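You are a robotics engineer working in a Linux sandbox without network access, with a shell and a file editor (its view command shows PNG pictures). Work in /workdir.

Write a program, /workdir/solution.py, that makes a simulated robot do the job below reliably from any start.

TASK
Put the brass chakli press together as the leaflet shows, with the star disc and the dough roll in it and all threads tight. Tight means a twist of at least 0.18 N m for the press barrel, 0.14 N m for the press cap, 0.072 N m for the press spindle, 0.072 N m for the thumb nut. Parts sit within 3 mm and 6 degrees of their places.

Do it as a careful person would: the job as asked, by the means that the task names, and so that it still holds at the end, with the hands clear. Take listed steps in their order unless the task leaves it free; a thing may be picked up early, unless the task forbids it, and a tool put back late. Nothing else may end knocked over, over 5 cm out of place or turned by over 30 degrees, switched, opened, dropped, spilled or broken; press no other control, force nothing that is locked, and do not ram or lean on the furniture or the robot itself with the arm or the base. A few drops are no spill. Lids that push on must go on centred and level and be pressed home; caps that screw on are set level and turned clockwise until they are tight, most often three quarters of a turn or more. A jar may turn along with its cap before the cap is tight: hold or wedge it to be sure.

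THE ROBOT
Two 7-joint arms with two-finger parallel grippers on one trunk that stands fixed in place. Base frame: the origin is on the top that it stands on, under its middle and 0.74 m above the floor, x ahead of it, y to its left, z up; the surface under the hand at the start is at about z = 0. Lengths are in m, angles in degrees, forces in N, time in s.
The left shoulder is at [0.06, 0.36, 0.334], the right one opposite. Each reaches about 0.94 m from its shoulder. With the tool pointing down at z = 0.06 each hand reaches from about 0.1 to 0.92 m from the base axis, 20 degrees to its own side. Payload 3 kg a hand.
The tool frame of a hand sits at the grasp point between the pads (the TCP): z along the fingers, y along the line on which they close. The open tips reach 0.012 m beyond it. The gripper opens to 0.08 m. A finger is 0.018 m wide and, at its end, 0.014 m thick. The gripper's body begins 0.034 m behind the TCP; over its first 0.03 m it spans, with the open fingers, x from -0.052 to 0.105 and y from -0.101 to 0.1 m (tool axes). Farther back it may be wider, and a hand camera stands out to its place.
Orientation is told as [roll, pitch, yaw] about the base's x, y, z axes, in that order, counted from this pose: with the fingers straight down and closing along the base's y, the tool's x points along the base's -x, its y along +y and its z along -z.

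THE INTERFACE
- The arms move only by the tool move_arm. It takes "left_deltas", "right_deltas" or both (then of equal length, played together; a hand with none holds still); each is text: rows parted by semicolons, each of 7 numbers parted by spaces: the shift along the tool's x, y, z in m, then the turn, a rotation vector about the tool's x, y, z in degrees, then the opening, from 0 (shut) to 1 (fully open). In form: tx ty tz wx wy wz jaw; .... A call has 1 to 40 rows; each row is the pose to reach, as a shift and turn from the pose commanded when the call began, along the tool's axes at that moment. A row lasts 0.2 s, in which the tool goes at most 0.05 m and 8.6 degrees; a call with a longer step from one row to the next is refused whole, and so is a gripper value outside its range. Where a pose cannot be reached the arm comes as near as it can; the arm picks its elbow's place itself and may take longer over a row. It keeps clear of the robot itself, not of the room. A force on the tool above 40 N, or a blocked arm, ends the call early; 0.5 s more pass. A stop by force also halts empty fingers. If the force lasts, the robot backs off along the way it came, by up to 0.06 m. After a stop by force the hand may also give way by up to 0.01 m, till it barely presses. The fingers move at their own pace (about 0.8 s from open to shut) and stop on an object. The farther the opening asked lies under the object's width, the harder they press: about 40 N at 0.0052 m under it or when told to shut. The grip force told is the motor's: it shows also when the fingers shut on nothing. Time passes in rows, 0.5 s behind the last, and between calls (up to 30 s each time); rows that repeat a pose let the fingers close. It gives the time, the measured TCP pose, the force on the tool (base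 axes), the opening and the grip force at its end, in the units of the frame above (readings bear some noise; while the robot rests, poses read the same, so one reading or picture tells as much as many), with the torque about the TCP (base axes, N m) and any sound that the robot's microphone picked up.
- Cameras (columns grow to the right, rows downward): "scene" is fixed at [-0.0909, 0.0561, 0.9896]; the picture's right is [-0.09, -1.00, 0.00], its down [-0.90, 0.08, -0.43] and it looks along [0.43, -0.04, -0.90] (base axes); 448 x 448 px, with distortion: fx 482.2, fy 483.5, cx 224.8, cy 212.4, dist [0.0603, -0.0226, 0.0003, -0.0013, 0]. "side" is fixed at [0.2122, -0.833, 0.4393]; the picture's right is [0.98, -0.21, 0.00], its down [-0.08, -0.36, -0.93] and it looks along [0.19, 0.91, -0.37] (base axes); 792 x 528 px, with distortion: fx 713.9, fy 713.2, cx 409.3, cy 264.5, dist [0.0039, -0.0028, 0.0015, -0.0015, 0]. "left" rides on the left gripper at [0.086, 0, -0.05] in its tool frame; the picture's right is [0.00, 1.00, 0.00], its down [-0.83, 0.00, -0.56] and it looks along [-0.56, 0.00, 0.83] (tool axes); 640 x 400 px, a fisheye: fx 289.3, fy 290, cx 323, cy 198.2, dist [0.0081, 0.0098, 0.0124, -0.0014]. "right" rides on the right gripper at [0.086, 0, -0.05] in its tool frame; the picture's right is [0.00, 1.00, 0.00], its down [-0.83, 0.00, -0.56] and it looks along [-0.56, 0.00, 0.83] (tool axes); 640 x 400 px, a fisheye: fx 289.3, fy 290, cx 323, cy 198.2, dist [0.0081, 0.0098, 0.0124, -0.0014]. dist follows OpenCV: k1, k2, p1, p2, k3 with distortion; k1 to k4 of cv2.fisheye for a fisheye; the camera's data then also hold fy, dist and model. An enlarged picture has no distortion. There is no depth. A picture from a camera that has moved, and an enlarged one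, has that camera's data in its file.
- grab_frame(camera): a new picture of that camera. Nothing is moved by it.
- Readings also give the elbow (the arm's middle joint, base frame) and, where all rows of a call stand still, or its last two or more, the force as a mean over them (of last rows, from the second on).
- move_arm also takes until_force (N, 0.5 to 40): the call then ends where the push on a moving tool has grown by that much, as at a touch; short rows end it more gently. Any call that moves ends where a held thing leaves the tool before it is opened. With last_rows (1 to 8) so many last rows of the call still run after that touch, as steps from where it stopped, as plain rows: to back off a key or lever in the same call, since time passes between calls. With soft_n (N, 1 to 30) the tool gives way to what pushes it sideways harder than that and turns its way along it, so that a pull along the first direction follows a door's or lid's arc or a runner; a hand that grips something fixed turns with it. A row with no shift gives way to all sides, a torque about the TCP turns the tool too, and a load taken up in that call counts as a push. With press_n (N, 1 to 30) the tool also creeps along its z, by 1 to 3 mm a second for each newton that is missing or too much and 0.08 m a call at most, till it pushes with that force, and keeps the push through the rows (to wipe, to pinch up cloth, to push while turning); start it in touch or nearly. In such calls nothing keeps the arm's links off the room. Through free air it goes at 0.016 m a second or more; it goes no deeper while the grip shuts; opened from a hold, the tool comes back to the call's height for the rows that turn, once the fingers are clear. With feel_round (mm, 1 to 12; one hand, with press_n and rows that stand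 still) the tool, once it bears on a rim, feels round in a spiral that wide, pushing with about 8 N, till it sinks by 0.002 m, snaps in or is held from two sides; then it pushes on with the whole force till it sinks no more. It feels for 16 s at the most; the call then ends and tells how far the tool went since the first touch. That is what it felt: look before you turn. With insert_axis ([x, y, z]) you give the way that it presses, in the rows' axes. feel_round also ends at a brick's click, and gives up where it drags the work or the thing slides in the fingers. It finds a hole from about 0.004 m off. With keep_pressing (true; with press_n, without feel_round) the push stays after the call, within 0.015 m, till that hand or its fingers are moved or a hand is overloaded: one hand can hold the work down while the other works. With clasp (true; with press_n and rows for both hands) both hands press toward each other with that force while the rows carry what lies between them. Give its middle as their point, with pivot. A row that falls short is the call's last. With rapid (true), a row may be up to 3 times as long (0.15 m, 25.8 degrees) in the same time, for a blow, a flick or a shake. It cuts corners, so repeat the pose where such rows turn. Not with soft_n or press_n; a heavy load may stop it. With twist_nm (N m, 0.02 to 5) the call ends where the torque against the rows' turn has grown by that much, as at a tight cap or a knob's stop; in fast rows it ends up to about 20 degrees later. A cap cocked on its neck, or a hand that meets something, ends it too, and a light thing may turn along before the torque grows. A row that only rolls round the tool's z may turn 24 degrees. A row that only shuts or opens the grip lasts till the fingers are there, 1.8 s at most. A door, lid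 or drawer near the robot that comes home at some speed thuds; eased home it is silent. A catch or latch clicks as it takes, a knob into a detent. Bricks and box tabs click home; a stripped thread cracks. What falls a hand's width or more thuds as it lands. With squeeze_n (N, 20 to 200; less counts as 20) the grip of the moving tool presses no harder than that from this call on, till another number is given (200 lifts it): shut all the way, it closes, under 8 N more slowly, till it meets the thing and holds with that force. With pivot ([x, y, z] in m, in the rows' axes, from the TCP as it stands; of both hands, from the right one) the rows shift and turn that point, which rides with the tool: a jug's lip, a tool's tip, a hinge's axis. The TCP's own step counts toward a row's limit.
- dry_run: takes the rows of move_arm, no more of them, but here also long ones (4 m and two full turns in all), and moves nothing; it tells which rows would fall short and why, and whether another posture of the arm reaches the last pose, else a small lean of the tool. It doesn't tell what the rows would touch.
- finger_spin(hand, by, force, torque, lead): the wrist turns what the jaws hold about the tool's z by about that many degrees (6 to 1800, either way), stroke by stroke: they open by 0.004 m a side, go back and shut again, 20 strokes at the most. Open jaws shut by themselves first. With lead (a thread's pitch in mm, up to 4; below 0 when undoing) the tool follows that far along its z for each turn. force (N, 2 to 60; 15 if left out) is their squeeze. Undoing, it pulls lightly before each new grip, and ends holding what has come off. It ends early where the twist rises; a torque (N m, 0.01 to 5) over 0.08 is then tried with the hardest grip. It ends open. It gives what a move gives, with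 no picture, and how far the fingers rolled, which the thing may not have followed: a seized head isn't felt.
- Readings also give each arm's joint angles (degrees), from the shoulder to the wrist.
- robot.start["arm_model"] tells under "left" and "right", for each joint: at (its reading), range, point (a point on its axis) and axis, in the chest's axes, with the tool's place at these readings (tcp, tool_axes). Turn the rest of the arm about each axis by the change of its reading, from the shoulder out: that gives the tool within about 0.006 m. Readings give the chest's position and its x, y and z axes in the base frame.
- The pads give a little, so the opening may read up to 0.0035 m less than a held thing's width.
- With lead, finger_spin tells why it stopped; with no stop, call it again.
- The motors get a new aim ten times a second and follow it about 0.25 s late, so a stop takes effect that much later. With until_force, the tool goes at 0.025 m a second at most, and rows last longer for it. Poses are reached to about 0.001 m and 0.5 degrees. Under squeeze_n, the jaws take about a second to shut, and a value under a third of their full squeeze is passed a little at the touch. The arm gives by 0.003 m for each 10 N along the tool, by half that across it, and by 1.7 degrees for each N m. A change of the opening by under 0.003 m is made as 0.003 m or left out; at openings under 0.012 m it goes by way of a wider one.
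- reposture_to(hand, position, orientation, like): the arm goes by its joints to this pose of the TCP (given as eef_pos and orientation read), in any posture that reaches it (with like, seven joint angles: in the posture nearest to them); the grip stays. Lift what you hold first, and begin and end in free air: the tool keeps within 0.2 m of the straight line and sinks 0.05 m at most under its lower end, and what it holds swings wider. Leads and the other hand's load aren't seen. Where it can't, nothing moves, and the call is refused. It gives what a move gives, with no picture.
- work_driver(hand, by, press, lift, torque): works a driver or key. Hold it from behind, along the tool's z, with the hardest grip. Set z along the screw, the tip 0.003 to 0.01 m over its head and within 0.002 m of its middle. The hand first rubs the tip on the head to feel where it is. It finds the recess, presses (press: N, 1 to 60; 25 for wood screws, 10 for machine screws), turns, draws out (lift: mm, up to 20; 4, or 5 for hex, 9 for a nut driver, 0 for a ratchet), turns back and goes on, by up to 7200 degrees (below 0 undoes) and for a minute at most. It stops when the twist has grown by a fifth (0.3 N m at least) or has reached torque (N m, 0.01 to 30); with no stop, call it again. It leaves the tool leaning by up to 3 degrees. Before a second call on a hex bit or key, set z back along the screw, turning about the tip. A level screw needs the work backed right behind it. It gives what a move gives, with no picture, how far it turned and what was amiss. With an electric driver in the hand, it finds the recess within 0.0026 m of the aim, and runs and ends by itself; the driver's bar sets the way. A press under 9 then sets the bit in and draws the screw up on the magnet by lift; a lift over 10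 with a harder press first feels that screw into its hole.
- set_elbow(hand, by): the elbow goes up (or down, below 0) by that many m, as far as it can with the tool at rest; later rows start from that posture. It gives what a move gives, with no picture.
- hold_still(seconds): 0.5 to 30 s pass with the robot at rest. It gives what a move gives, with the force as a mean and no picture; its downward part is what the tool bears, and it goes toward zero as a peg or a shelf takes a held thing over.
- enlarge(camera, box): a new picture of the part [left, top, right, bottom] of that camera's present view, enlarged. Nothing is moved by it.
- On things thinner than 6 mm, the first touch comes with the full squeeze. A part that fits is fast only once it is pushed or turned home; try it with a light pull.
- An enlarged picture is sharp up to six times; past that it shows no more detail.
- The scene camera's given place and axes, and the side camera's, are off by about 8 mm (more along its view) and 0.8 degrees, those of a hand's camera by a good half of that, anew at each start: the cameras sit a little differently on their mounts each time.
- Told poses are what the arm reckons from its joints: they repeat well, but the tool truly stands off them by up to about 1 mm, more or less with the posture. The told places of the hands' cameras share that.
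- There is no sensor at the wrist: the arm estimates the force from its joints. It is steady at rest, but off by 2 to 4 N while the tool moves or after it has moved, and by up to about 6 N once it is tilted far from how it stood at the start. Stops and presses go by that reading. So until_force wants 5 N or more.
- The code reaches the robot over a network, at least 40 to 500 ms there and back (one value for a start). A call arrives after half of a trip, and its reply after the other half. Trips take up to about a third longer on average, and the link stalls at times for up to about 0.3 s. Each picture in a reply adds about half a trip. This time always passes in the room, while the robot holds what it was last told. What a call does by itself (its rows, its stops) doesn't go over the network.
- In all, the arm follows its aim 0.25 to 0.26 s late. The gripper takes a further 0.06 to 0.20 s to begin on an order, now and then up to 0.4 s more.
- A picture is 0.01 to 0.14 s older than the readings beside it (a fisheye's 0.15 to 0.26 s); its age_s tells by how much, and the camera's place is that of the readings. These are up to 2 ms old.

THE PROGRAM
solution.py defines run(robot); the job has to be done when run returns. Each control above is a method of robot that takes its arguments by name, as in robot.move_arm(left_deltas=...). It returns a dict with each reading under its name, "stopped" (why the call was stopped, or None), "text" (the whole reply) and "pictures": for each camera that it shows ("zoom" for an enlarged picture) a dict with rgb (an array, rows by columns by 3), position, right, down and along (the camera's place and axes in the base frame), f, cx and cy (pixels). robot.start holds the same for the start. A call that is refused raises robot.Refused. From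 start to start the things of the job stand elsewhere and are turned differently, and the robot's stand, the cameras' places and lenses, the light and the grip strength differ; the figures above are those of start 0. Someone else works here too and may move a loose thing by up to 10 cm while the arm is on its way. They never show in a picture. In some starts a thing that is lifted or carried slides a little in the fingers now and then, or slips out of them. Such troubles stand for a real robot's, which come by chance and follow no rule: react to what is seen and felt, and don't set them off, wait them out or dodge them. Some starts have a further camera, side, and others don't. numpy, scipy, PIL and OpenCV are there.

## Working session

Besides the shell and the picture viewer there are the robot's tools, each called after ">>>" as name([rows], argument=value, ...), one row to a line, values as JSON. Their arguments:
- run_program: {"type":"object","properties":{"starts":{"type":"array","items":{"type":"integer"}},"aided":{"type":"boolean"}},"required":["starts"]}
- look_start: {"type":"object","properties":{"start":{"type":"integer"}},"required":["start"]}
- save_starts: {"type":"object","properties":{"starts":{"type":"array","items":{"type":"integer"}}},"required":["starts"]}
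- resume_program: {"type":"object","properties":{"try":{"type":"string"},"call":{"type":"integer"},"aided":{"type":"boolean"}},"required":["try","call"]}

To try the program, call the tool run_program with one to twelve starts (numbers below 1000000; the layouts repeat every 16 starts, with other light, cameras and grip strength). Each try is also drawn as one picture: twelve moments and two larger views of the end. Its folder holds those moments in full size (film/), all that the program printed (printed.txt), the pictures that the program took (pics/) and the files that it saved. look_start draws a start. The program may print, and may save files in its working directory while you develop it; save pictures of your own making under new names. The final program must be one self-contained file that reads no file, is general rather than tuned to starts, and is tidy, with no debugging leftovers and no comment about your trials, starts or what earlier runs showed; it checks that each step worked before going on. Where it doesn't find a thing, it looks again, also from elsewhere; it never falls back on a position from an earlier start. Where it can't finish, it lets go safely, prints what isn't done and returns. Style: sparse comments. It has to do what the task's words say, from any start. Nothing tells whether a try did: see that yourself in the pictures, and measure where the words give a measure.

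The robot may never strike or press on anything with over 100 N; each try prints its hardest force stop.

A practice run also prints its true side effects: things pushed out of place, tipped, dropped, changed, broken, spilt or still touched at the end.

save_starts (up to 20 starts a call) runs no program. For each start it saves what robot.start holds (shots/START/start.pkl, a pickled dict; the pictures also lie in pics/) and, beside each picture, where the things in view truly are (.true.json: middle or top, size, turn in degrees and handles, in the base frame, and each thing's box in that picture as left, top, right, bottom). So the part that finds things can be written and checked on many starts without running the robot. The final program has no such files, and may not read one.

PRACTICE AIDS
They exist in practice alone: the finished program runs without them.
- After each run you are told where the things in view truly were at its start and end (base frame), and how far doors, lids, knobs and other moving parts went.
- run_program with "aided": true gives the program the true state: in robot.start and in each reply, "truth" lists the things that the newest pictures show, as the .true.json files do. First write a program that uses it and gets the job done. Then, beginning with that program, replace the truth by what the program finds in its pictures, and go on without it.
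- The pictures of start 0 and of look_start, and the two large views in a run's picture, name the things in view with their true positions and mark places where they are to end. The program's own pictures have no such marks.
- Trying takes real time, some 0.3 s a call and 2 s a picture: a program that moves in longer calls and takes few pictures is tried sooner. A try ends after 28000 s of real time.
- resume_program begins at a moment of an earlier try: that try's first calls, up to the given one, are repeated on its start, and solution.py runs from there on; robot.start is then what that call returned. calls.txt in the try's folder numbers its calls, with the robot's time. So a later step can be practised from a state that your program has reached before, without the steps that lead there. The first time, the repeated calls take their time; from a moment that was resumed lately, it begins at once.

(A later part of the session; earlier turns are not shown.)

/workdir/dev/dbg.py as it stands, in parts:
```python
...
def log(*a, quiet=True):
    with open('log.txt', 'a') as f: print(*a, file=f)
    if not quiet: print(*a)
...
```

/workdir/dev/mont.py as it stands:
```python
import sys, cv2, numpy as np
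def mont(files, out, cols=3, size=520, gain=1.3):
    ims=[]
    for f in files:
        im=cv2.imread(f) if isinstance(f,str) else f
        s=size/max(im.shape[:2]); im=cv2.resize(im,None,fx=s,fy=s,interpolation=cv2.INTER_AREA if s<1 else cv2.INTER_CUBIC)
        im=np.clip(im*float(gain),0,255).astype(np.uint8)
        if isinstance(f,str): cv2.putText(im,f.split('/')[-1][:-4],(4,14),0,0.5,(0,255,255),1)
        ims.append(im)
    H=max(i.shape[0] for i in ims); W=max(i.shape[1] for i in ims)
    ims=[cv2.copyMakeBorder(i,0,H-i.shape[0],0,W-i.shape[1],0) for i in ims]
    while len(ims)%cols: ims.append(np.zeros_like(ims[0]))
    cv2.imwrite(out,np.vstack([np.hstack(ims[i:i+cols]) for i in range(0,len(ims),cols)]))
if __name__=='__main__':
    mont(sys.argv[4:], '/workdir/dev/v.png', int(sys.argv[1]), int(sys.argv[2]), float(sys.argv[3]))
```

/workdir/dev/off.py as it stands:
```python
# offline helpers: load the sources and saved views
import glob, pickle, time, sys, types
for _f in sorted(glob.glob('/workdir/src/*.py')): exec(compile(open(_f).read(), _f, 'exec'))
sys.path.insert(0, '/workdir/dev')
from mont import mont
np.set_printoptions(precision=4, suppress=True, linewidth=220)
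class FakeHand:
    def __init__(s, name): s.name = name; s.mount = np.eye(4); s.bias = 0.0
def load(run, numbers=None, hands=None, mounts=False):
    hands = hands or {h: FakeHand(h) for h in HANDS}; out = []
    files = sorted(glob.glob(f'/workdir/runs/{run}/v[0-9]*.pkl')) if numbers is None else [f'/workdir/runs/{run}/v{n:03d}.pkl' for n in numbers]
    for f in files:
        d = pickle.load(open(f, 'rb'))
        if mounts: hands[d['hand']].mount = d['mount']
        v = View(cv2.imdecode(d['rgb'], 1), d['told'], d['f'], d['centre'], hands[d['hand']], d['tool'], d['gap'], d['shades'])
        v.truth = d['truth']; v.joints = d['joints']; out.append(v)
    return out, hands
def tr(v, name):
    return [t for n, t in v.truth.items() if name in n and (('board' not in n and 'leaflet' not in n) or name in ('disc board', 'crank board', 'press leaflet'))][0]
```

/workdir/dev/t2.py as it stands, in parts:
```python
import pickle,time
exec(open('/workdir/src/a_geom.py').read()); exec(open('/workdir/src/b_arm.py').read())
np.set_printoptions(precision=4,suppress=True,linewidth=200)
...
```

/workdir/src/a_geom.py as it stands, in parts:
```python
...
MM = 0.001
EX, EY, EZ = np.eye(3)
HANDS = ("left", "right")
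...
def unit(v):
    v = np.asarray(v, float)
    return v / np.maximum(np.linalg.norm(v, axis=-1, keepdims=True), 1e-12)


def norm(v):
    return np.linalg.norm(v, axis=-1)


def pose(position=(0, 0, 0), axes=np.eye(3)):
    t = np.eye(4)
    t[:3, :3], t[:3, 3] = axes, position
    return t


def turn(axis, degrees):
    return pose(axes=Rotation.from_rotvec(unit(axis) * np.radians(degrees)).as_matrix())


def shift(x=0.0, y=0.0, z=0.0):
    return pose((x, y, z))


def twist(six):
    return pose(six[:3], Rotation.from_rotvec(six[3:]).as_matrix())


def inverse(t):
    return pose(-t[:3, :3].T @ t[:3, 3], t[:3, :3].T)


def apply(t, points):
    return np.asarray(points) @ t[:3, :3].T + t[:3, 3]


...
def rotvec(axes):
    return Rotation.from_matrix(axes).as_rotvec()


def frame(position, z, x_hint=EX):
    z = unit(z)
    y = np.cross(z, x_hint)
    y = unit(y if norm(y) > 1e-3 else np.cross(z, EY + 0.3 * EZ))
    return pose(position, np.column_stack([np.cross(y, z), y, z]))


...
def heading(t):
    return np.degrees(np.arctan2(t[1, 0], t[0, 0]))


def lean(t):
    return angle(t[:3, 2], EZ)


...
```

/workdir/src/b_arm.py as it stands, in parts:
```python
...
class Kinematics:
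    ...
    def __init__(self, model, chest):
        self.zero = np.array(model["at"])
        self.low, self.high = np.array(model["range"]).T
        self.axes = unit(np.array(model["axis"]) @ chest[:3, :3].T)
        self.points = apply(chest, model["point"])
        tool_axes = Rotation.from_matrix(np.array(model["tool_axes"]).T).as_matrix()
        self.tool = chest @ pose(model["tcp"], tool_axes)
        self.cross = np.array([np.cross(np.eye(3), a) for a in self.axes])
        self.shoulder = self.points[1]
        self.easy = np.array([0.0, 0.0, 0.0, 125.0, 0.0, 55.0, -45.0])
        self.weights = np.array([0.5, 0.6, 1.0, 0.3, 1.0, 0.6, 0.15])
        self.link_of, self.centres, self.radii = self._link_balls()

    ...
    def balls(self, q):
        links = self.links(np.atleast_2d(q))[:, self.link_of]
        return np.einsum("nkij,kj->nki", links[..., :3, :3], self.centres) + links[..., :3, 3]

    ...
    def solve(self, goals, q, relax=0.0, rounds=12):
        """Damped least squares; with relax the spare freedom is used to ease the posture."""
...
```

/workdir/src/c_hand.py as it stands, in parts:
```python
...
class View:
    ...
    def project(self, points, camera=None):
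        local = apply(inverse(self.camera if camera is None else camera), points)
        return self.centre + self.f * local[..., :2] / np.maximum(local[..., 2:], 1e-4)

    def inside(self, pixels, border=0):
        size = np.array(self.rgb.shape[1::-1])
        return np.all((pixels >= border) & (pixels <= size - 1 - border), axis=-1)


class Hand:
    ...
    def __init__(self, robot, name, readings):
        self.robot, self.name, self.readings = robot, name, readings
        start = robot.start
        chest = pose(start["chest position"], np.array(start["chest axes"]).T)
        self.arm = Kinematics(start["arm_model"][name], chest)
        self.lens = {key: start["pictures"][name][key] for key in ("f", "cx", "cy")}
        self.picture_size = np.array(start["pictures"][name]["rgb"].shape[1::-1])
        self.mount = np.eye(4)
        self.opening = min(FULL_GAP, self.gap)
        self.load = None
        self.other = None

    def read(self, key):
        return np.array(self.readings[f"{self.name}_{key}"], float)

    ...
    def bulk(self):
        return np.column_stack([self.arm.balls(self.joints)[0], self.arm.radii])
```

View /workdir/dev/v.png

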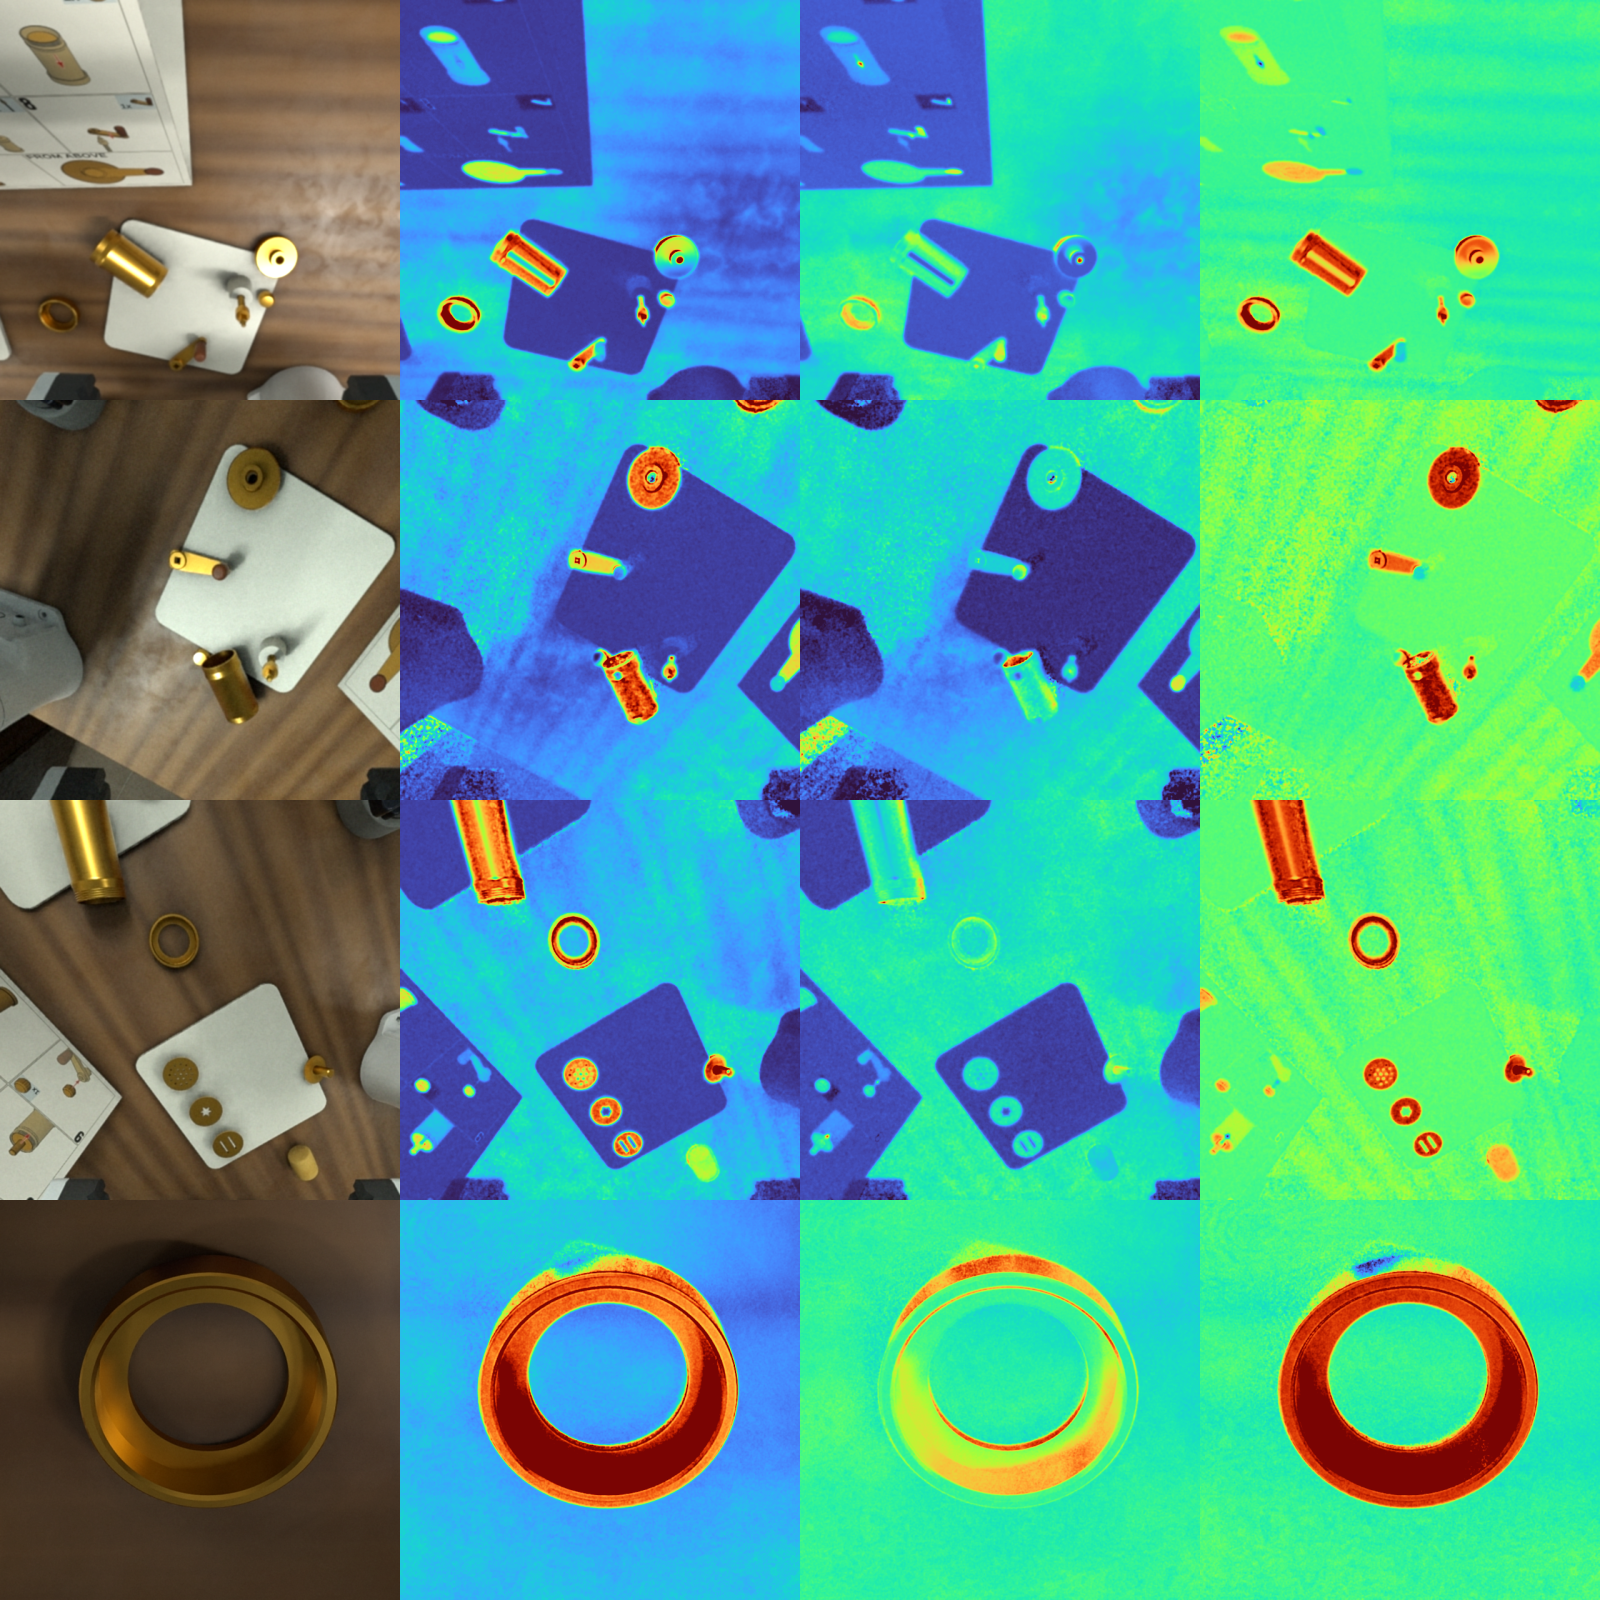

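```bash
cd /workdir; cat > src/d_shapes.py <<'EOF'


# ---------------------------------------------------------------- the things

def lathe(*profile, x=0.0, sides=60):
    """A convex turned piece from (radius, height) pairs in mm."""
    a = np.linspace(0, 2 * np.pi, sides, endpoint=False)
    rings = [np.column_stack([x + r * np.cos(a), r * np.sin(a), np.full(sides, z)]) for r, z in profile]
    return np.vstack(rings) * MM, True


def slab(corners, low, high, rounding=0.0):
    a = np.linspace(0, 2 * np.pi, 24 if rounding else 1, endpoint=False)
    rim = (np.array(corners)[:, None] + rounding * np.column_stack([np.cos(a), np.sin(a)])).reshape(-1, 2)
    rim = cv2.convexHull(rim.astype(np.float32))[:, 0]
    return np.vstack([np.column_stack([rim, np.full(len(rim), z)]) for z in (low, high)]) * MM, False


def oblong(x, y):
    return [(x, y), (-x, y), (-x, -y), (x, -y)]


class Shape:
    """A union of convex pieces. Its origin is the middle of its foot and z is its axis."""

    def __init__(self, name, pieces, middle, bore=(), tint="brass", turned=True):
        self.name, self.tint, self.turned = name, tint, turned
        self.pieces = [points for points, _ in pieces]
        self.bore = [points for points, _ in bore]
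        self.points = np.vstack(self.pieces)
        self.middle = np.array(middle) * MM
        self.height = self.points[:, 2].max()
        self.reach = norm(self.points - self.middle).max()
        self.blocks = [((p.max(0) + p.min(0)) / 2, (p.max(0) - p.min(0)) / 2, is_round) for p, is_round in pieces]

    def distance(self, points):
        nearest = np.inf
        for centre, half, is_round in self.blocks:
            d = np.abs(points - centre)
            if is_round:
                d, half = np.stack([np.hypot(d[..., 0], d[..., 1]), d[..., 2]], axis=-1), half[1:]
            d = d - half
            nearest = np.minimum(nearest, norm(np.maximum(d, 0)) + np.minimum(d.max(axis=-1), 0))
        return nearest

    def rests(self):
        """The poses in which it lies still on the plane z = 0, with its middle over the origin."""
        found = []
        tilts = np.arange(0.0, 360.0, 1.0)
        heights = np.array([-apply(turn(EX, t), self.points - self.middle)[:, 2].min() for t in tilts])
        for k, tilt in enumerate(tilts):
            around = heights[np.arange(k - 8, k + 9) % len(tilts)]
            if heights[k] <= around.min() and min(around[0], around[-1]) > heights[k] + 0.05 * MM:
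                if tilt <= 180 or not self.turned:
                    found.append(shift(z=heights[k]) @ turn(EX, tilt) @ pose(-self.middle))
        return found


RING = Shape("ring", [lathe((28.4, 0), (29, 0.6), (29, 13.4), (28.4, 14))], (0, 0, 6),
             bore=[lathe((19, 0)), lathe((19, 3)), lathe((25.5, 13.5))])
DISC = Shape("star disc", [lathe((24, 0), (24, 2))], (0, 0, 1))
BARREL = Shape("barrel", [lathe((24.2, 0), (24.2, 90)), lathe((24.2, 73), (25, 75), (25, 79), (24.2, 81))], (0, 0, 45))
DOUGH = Shape("dough roll", [lathe((17, 0), (19.6, 1.3), (20.5, 4), (20.5, 46), (19.6, 48.7), (17, 50))],
              (0, 0, 25), tint="dough")
PISTON = Shape("piston", [lathe((21.5, 0), (21.5, 3)), lathe((6, 3), (6, 32), (5, 33))], (0, 0, 8.5))
CAP = Shape("cap", [lathe((29, 0), (29, 13), (28, 14)), lathe((10.5, 14), (10.5, 27))], (0, 0, 11))
SPINDLE = Shape("spindle", [lathe((4.5, 0), (4.5, 68), sides=24), lathe((9, 68), (9, 81), sides=36),
                            lathe((4.2, 81), (4.2, 93), sides=24), lathe((3, 93), (3, 102), sides=24)], (0, 0, 56))
CRANK = Shape("crank", [slab([(-5.5, 5.5), (-5.5, -5.5), (63, -2.5), (63, 2.5)], 0, 7, 4),
                        lathe((9, 7), (9, 11), sides=36),
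                        lathe((6, 7), (7.5, 13), (8, 38), (7, 42), (4, 43), x=60, sides=36)],
              (28, 0, 7), turned=False)
NUT = Shape("thumb nut", [lathe((8, 0), (8, 3), sides=36), lathe((11.2, 3), (11.2, 14), (8.5, 17), sides=36)],
            (0, 0, 9.5))

BOARD = Shape("board", [slab(oblong(100, 95), 0, 8, 15)], (0, 0, 4), tint="white", turned=False)
HOLDER = Shape("holder", [lathe((17, 0), (15, 36))], (0, 0, 18), tint="white")
PEDESTAL = Shape("pedestal", [lathe((14, 0), (14, 14))], (0, 0, 7), tint="white")
LEAFLET = Shape("leaflet", [(np.array([(x, y, z) for y in (-0.21, 0.21)
                                       for x, z in ((0, 0), (0.193, 0), (0.19, 0.265))]), False)],
                (96, 0, 0), tint="white", turned=False)
LEAFLET_SLOPE = unit((-0.265, 0, 0.187))


@dataclass(eq=False)
class Thing:
    shape: Shape
    where: np.ndarray
    quality: float = 0.0

    @property
    def middle(self):
        return apply(self.where, self.shape.middle)

    def distance(self, points):
        local = apply(inverse(self.where), points)
        d = self.shape.distance(local)
        return np.maximum(d, local @ LEAFLET_SLOPE) if self.shape is LEAFLET else d
EOF
cat > src/e_vision.py <<'EOF'


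# ---------------------------------------------------------------- seeing

def ramp(x, low, high):
    return np.clip((x - low) / (high - low), 0, 1)


def hues(rgb):
    """Yellowness, which wood and white share and brass exceeds, and depth of colour."""
    red, green, blue = np.moveaxis(np.log(cv2.GaussianBlur(rgb.astype(np.float32), (0, 0), 0.7) + 5), -1, 0)
    return 2 * green - red - blue, red - blue


def learn_colours(hand, views):
    upper = np.vstack([v.rgb[:len(v.rgb) * 3 // 5] for v in views])
    yellow, deep = (h[upper.max(axis=2) > 35] for h in hues(upper))
    bright = upper.min(axis=2)[upper.max(axis=2) > 35]
    white = np.median(deep[bright > np.percentile(bright, 93)])
    hand.colours = np.median(yellow), white, np.percentile(deep[deep > white + 0.3], 70)


def likeness(view, tint):
    """For each pixel, how much it looks like brass, dough, the crank's knob or a white board."""
    if not view.maps:
        plain, white, wood = view.hand.colours
        yellow, deep = hues(view.rgb)
        yellow, glare = yellow - plain, view.rgb[..., :2].min(axis=2) > 247
        brass = np.maximum(ramp(yellow, 0.12, 0.4), ramp(deep - wood, 0.3, 0.6) * ramp(yellow, -0.45, -0.3))
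        brass[glare] = np.maximum(brass[glare], 0.6)
        knob = ramp(-yellow, 0.15, 0.3) * ramp(deep - white, 0.3, 0.5)
        maps = {"brass": brass, "dough": ramp(yellow, 0.08, 0.3), "crank": np.maximum(brass, knob), "knob": knob,
                "white": ramp(deep - white, 0.36, 0.14) * (1 - brass), "deep": ramp(deep - white, 0, 2.55)}
        view.maps.update({key: np.uint8(255 * value) for key, value in maps.items()})
    return view.maps[tint]


def sample(picture, pixels):
    flat = np.clip(pixels, -1e4, 1e4).astype(np.float32).reshape(-1, 2)
    padded = np.zeros((-(-len(flat) // 256) * 256 + 256, 2), np.float32)
    padded[:len(flat)] = flat
    values = cv2.remap(picture, padded.reshape(-1, 256, 2), None, cv2.INTER_LINEAR, borderMode=cv2.BORDER_REPLICATE)
    return values.reshape(len(padded), -1)[:len(flat)].reshape(pixels.shape[:-1] + picture.shape[2:]) / np.float32(255)


def hand_boxes(gap):
    """The fingers and the palm, as boxes (low corner, high corner) in the tool's frame."""
    boxes = [((-0.034, -0.103, -0.11), (0.034, 0.103, -0.0335))]
    for x, y, z in (((0.0098, (-0.001, 0.0145), (-0.009, 0.0125))), (0.0105, (0.002, 0.021), (-0.02, -0.005)),
                    (0.0115, (0.0, 0.028), (-0.036, -0.018))):
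        boxes += [((-x, gap / 2 + y[0], z[0]), (x, gap / 2 + y[1], z[1])),
                  ((-x, -gap / 2 - y[1], z[0]), (x, -gap / 2 - y[0], z[1]))]
    return np.array(boxes)


def pierces(eye, points, boxes):
    rays = points - eye
    slowness = 1 / np.where(np.abs(rays) < 1e-9, 1e-9, rays)
    hit = np.zeros(len(points), bool)
    for low, high in boxes:
        a, b = (low - eye) * slowness, (high - eye) * slowness
        enter, leave = np.minimum(a, b).max(axis=1), np.maximum(a, b).min(axis=1)
        hit |= (enter < leave) & (leave > 0) & (enter < 1)
    return hit


def hidden(view, points):
    """Which points the robot itself hides from a view."""
    eye = view.camera[:3, 3]
    to_tool = inverse(view.tool)
    hit = pierces(apply(to_tool, eye), apply(to_tool, points), hand_boxes(view.gap))
    length = norm(points - eye)
    rays = (points - eye) / length[:, None]
    centres, radii = view.shades[:, :3] - eye, view.shades[:, 3]
    ahead = (centres @ view.camera[:3, 2] > 0) & (norm(centres) > radii)
    for centre, radius in zip(centres[ahead], radii[ahead]):
        along = rays @ centre
        hit |= (along > 0) & (along < length) & (centre @ centre - along ** 2 < radius ** 2)
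    return hit


def hull(points, view, camera):
    pixels = view.project(points, camera)
    order = cv2.convexHull(pixels.astype(np.float32), returnPoints=False)[:, 0]
    order = np.append(order, order[0])
    sides = np.diff(pixels[order], axis=0)
    return points[order], pixels[order][:-1], unit(sides[:, ::-1] * (1, -1)), norm(sides)


def outside(pixels, corners, normals):
    return (pixels @ normals.T - np.sum(corners * normals, axis=1)).max(axis=1)


def outline(shape, where, view, camera, count):
    """Points on the visible silhouette of a shape, their pixels and outward normals."""
    solids = [hull(apply(where, piece), view, camera) for piece in shape.pieces]
    bores = [hull(apply(where, loop), view, camera) for loop in shape.bore]
    spacing = max(sum(h[3].sum() for h in solids) / count, 1.0)
    found = []
    for group, sign in ((solids, 1), (bores, -1)):
        for own in group:
            corners, _, normals, lengths = own
            ends = np.cumsum(lengths)
            along = np.arange(min(spacing, ends[-1]) / 2, ends[-1], spacing)
            k = np.searchsorted(ends, along)
            points = corners[k + 1] + ((ends[k] - along) / lengths[k])[:, None] * (corners[k] - corners[k + 1])
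            pixels = view.project(points, camera)
            keep = view.inside(pixels, 4)
            for other in group:
                if other is not own:
                    keep &= sign * outside(pixels + 0.3 * sign * normals[k], *other[1:3]) > 0
            found.append(np.hstack([points, pixels, sign * normals[k]])[keep])
    found = np.vstack(found)
    found = found[~hidden(view, found[:, :3]) & ((found[:, :3] - camera[:3, 3]) @ camera[:3, 2] > 0.02)]
    return found[:, :3], found[:, 3:5], found[:, 5:]


def find_edges(view, tint, pixels, normals, reach):
    """Along each normal: how far out the thing's edge lies, in pixels, and how clear it is."""
    stride = max(reach / 10, 0.7)
    width = 3
    offsets = stride * np.arange(-np.ceil(reach / stride) - width + 0.5, np.ceil(reach / stride) + width)
    profile = sample(likeness(view, tint), pixels[:, None] + offsets[:, None] * normals[:, None])
    total = np.pad(np.cumsum(profile, axis=1), ((0, 0), (1, 0)))
    drop = (2 * total[:, width:-width] - total[:, :-2 * width] - total[:, 2 * width:]) / width
    places = offsets[width - 1:-width] + stride / 2
    best = np.argmax(drop * np.exp(-0.4 * (places / reach) ** 2), axis=1)
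    rows = np.arange(len(pixels))
    edge, clarity = places[best], ramp(drop[rows, best], 0.15, 0.55)
    if stride < 1.5:
        fine = np.arange(-4, 4.1, 0.5)
        colours = sample(view.rgb, pixels[:, None] + (edge[:, None] + fine)[..., None] * normals[:, None])
        slope = norm(colours[:, 3:] - colours[:, :-3])
        middles = (fine[3:] + fine[:-3]) / 2
        peak = np.argmax(slope * np.exp(-0.5 * (middles / 1.8) ** 2), axis=1)
        near = np.abs(middles - middles[peak][:, None]) < 1.1
        weight = near * np.maximum(slope - 0.5 * slope[rows, peak][:, None], 0) + 1e-9
        edge = edge + weight @ middles / weight.sum(axis=1)
        clarity = clarity * (0.25 + 0.75 * ramp(slope[rows, peak], 0.015, 0.06))
    return edge, clarity


def fit(thing, views, reaches, slack=(0.03, 30.0), wobble=0.3 * MM, count=120, calibrate=False):
    """Moves a thing till its outline meets the edges in all views.

    slack tells how far it may shift (m) and turn (degrees), in all or for each of the base's axes;
    wobble how far each camera may stand off its told place. With calibrate, the mount moves too.
    """
    shape, where = thing.shape, thing.where
    tint = "crank" if shape is CRANK else shape.tint
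    sigma = np.concatenate([np.broadcast_to(slack[0], 3), np.radians(np.broadcast_to(slack[1], 3)),
                            np.full(3, 0.008), np.full(3, 0.015), np.full(3 * len(views), wobble)])
    if not calibrate:
        sigma[6:12] = 1e-8
    moved = np.zeros(len(sigma))
    support = seen = 0.0
    for reach in reaches:
        middle = apply(where, shape.middle)
        rows, misses, weights, scales = [], [], [], []
        for k, view in enumerate(views):
            camera = pose(moved[12 + 3 * k:15 + 3 * k]) @ view.camera
            scale = view.f / norm(middle - camera[:3, 3])
            points, pixels, normals = outline(shape, where, view, camera, count)
            if len(points) < 5:
                continue
            span = max(reach * scale, 2.5)
            miss, clarity = find_edges(view, tint, pixels, normals, span)
            local = apply(inverse(camera), points)
            pull = view.f / local[:, 2:] * np.column_stack([normals, -np.sum(normals * local[:, :2], 1) / local[:, 2]])
            world = pull @ camera[:3, :3].T
            row = np.zeros((len(points), len(sigma)))
            row[:, :12] = np.hstack([world, np.cross(points - middle, world), -pull, -np.cross(local, pull)])
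            row[:, 12 + 3 * k:15 + 3 * k] = -world
            rows.append(row), misses.append(miss), weights.append(clarity)
            scales.append(np.full(len(points), max(0.3 * span, 0.8)))
        if not rows:
            return Thing(shape, where, 0.0)
        rows, misses, weights, scales = (np.concatenate(part) for part in (rows, misses, weights, scales))
        rows, step = rows * sigma, np.zeros(len(sigma))
        for tightness in (2.0, 1.0, 0.7):
            agree = 1 / (1 + ((misses - rows @ step) / (tightness * scales)) ** 2) ** 2
            weighted = rows.T * (weights * agree * 40 / count / scales ** 2)
            step = np.linalg.solve(weighted @ rows + np.eye(len(sigma)), weighted @ misses - moved / sigma)
        support = np.sum((weights > 0.2) * (np.abs(misses - rows @ step) < 1.6 * scales))
        seen = len(misses)
        step *= sigma
        moved += step
        where = pose(middle) @ twist(step[:6]) @ pose(-middle) @ where
        if calibrate:
            views[0].hand.mount = views[0].hand.mount @ twist(step[6:12])
    return Thing(shape, where, support / max(seen, 0.3 * count))


COARSE = np.array([9, 7, 5, 4, 3, 2, 1.5]) * MM
FINE = np.array([4, 3, 2, 1.4, 1, 0.7, 0.5, 0.4]) * MM
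EOF
python3 - <<'EOF'
import re
p='/workdir/src/c_hand.py'; s=open(p).read()
s=s.replace("""        return np.column_stack([self.arm.balls(self.joints)[0], self.arm.radii])""","""        return np.vstack([np.column_stack([self.arm.balls(self.joints)[0], self.arm.radii]), self.arm.column])""")
s=s.replace("        self.mount = np.eye(4)\n","        self.mount = np.eye(4)\n        self.colours = None\n")
open(p,'w').write(s)
p='/workdir/src/b_arm.py'; s=open(p).read()
s=s.replace("""        self.easy =""","""        self.column = np.array([(*self.shoulder[:2], z, 0.078) for z in np.arange(0.0, 0.36, 0.04)])
        self.easy =""",1)
open(p,'w').write(s)
EOF
cat >> dev/off.py <<'EOF'
def draw(v, things, edges=True, crop=None, scale=1, gain=1.4):
    im = cv2.resize(np.clip(v.rgb[:, :, ::-1]*gain, 0, 255).astype(np.uint8), None, fx=scale, fy=scale, interpolation=cv2.INTER_CUBIC)
    for t in things:
        X, px, n = outline(t.shape, t.where, v, v.camera, 200)
        if not len(X): continue
        for p in px: cv2.circle(im, tuple(np.int32(((p+0.5)*scale-0.5)*8)), 4, (255, 255, 0), -1, cv2.LINE_AA, 3)
        if edges:
            e, c = find_edges(v, 'crank' if t.shape is CRANK else t.shape.tint, px, n, 6)
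            for p, k in zip(px+e[:, None]*n, c):
                if k > 0.2: cv2.circle(im, tuple(np.int32(((p+0.5)*scale-0.5)*8)), 4, (255, 0, 255), -1, cv2.LINE_AA, 3)
    return im
def add_columns(V):
    col = np.array([(0.06, y, z, 0.078) for y in (0.36, -0.36) for z in np.arange(0, 0.36, 0.04)])
    for v in V: v.shades = np.vstack([v.shades, col])
def desc(t):
    return '%-10s mid %s lean %.1f axis %s head %.1f q %.2f' % (t.shape.name, np.round(t.middle*1000, 1), lean(t.where), np.round(t.where[:3, 2], 3), heading(t.where), t.quality)
EOF
cat > dev/t4.py <<'EOF'
exec(open('/workdir/dev/off.py').read())
for s in (RING,DISC,BARREL,DOUGH,PISTON,CAP,SPINDLE,CRANK,NUT): print(s.name,[round(float(lean(r))) for r in s.rests()])
ims=[]
for r in ('005_start0','005_start1','005_start5','005_start8'):
    V,H=load(r)
    for k,h in enumerate(HANDS):
        learn_colours(H[h],V[9*k:9*k+3]); C=V[9*k+3:9*k+9]
        t=Thing(RING,pose(np.array(tr(V[0],'ring')['centre'])*(1,1,0)))
        t0=time.time()
        t=fit(t,C,np.r_[12*MM,COARSE,FINE],slack=((0.02,0.02,0.0003),0.05),wobble=0.15*MM,calibrate=True)
        m=H[h].mount
        print(r,h,np.round(H[h].colours,2),desc(t),'mount',np.round(m[:3,3]*1000,1),np.round(np.degrees(rotvec(m[:3,:3])),2),round(time.time()-t0,2))
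        print('     per view', [np.round((fit(t,[v],FINE,slack=(0.02,0.05),wobble=1e-6).middle-t.middle)*1000,2).tolist() for v in C])
    ims+=[draw(v,[t]) for v in C[2:4]]
mont(ims[:6],'dev/v.png',3,560,1.0)
EOF
python3 dev/t4.py
```

```text
ring [0, 90, 180]
star disc [0, 180]
barrel [0, 89, 180]
dough roll [0, 90, 180]
piston [0, 118, 180]
cap [0, 180]
spindle [0, 87]
crank [0, 92, 180, 92]
thumb nut [0, 90, 180]
005_start0 left [0.09 0.05 0.62] ring       mid [236.6  30.    6. ] lean 0.0 axis [0. 0. 1.] head -0.0 q 0.78 mount [-1.7 -3.8 -5.3] [-0.31  0.09  0.  ] 0.24
     per view [[-0.31, -0.03, -0.83], [-0.22, -0.47, -1.74], [-0.2, 0.02, 0.85], [0.06, 0.03, 0.0], [0.01, -0.07, 0.05], [0.35, 0.1, 0.38]]
005_start0 right [0.08 0.08 0.62] ring       mid [235.4  31.4   6. ] lean 0.0 axis [ 0. -0.  1.] head 0.0 q 0.84 mount [ 0.5  0.8 -3.9] [ 0.   -0.43 -0.41] 0.24
     per view [[-0.43, -0.07, -1.25], [0.12, -0.04, 0.38], [-0.12, 0.03, 0.4], [0.05, -0.0, -0.35], [0.06, -0.0, 0.22], [0.02, -0.09, 0.01]]
005_start1 left [0.12 0.06 0.65] ring       mid [283.7 129.1   6. ] lean 0.0 axis [0. 0. 1.] head -0.0 q 0.73 mount [-2.2  3.1  2. ] [-0.77  0.81  0.05] 0.25
     per view [[-0.34, -0.07, -0.49], [-0.17, -0.26, -1.74], [-0.16, -0.03, 0.68], [0.17, -0.1, -0.32], [0.18, 0.03, -0.02], [0.12, 0.05, 0.22]]
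005_start1 right [0.14 0.03 0.6 ] ring       mid [284.7 128.9   6. ] lean 0.0 axis [0. 0. 1.] head -0.0 q 0.77 mount [-4.2  3.5  0.4] [-0.27 -0.26  0.09] 0.26
     per view [[-0.63, 0.03, -1.46], [0.09, -0.22, 0.52], [-0.1, 0.05, 0.39], [0.36, 0.09, -0.49], [0.02, -0.25, 0.19], [0.03, 0.06, -0.01]]
005_start5 left [0.12 0.06 0.63] ring       mid [286.8  30.    6. ] lean 0.0 axis [-0.  0.  1.] head -0.0 q 0.79 mount [-2.7 -1.2 -5.1] [-0.1  -0.13  0.14] 0.25
     per view [[-0.12, -0.03, -0.6], [0.05, -0.06, -0.77], [0.06, -0.22, 1.09], [-0.42, 0.06, 0.43], [-0.11, 0.04, 0.36], [-0.14, -0.0, -0.1]]
005_start5 right [0.13 0.05 0.62] ring       mid [285.8  31.1   6. ] lean 0.0 axis [-0.  0.  1.] head 0.0 q 0.78 mount [ 5.9 -4.8  2.4] [ 0.46 -0.3   0.8 ] 0.27
     per view [[-0.47, -0.03, -1.54], [0.07, -0.01, 0.07], [-0.06, -0.0, 0.64], [-0.09, 0.01, 0.08], [-0.04, -0.02, 0.0], [-0.1, 0.07, -0.17]]
005_start8 left [0.05 0.04 0.61] ring       mid [236.3 -19.9   6. ] lean 0.0 axis [-0.  0.  1.] head 0.0 q 0.77 mount [-3.5  2.9  5.8] [-0.34  0.44 -0.19] 0.37
     per view [[-0.19, 0.04, -0.59], [-0.08, -0.38, -1.4], [-0.2, -0.02, 0.94], [-0.12, 0.03, 0.33], [-0.02, -0.11, -0.11], [0.07, 0.01, -0.01]]
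005_start8 right [0.05 0.05 0.61] ring       mid [235.9 -18.9   6. ] lean 0.0 axis [0. 0. 1.] head -0.0 q 0.80 mount [-0.9  3.2 -9.4] [-0.18  0.04  0.21] 0.24
     per view [[-0.33, -0.02, -1.31], [0.18, -0.33, 1.02], [0.12, 0.08, 0.22], [-0.11, -0.06, -0.29], [-0.05, 0.06, 0.12], [-0.07, -0.02, 0.1]]
```

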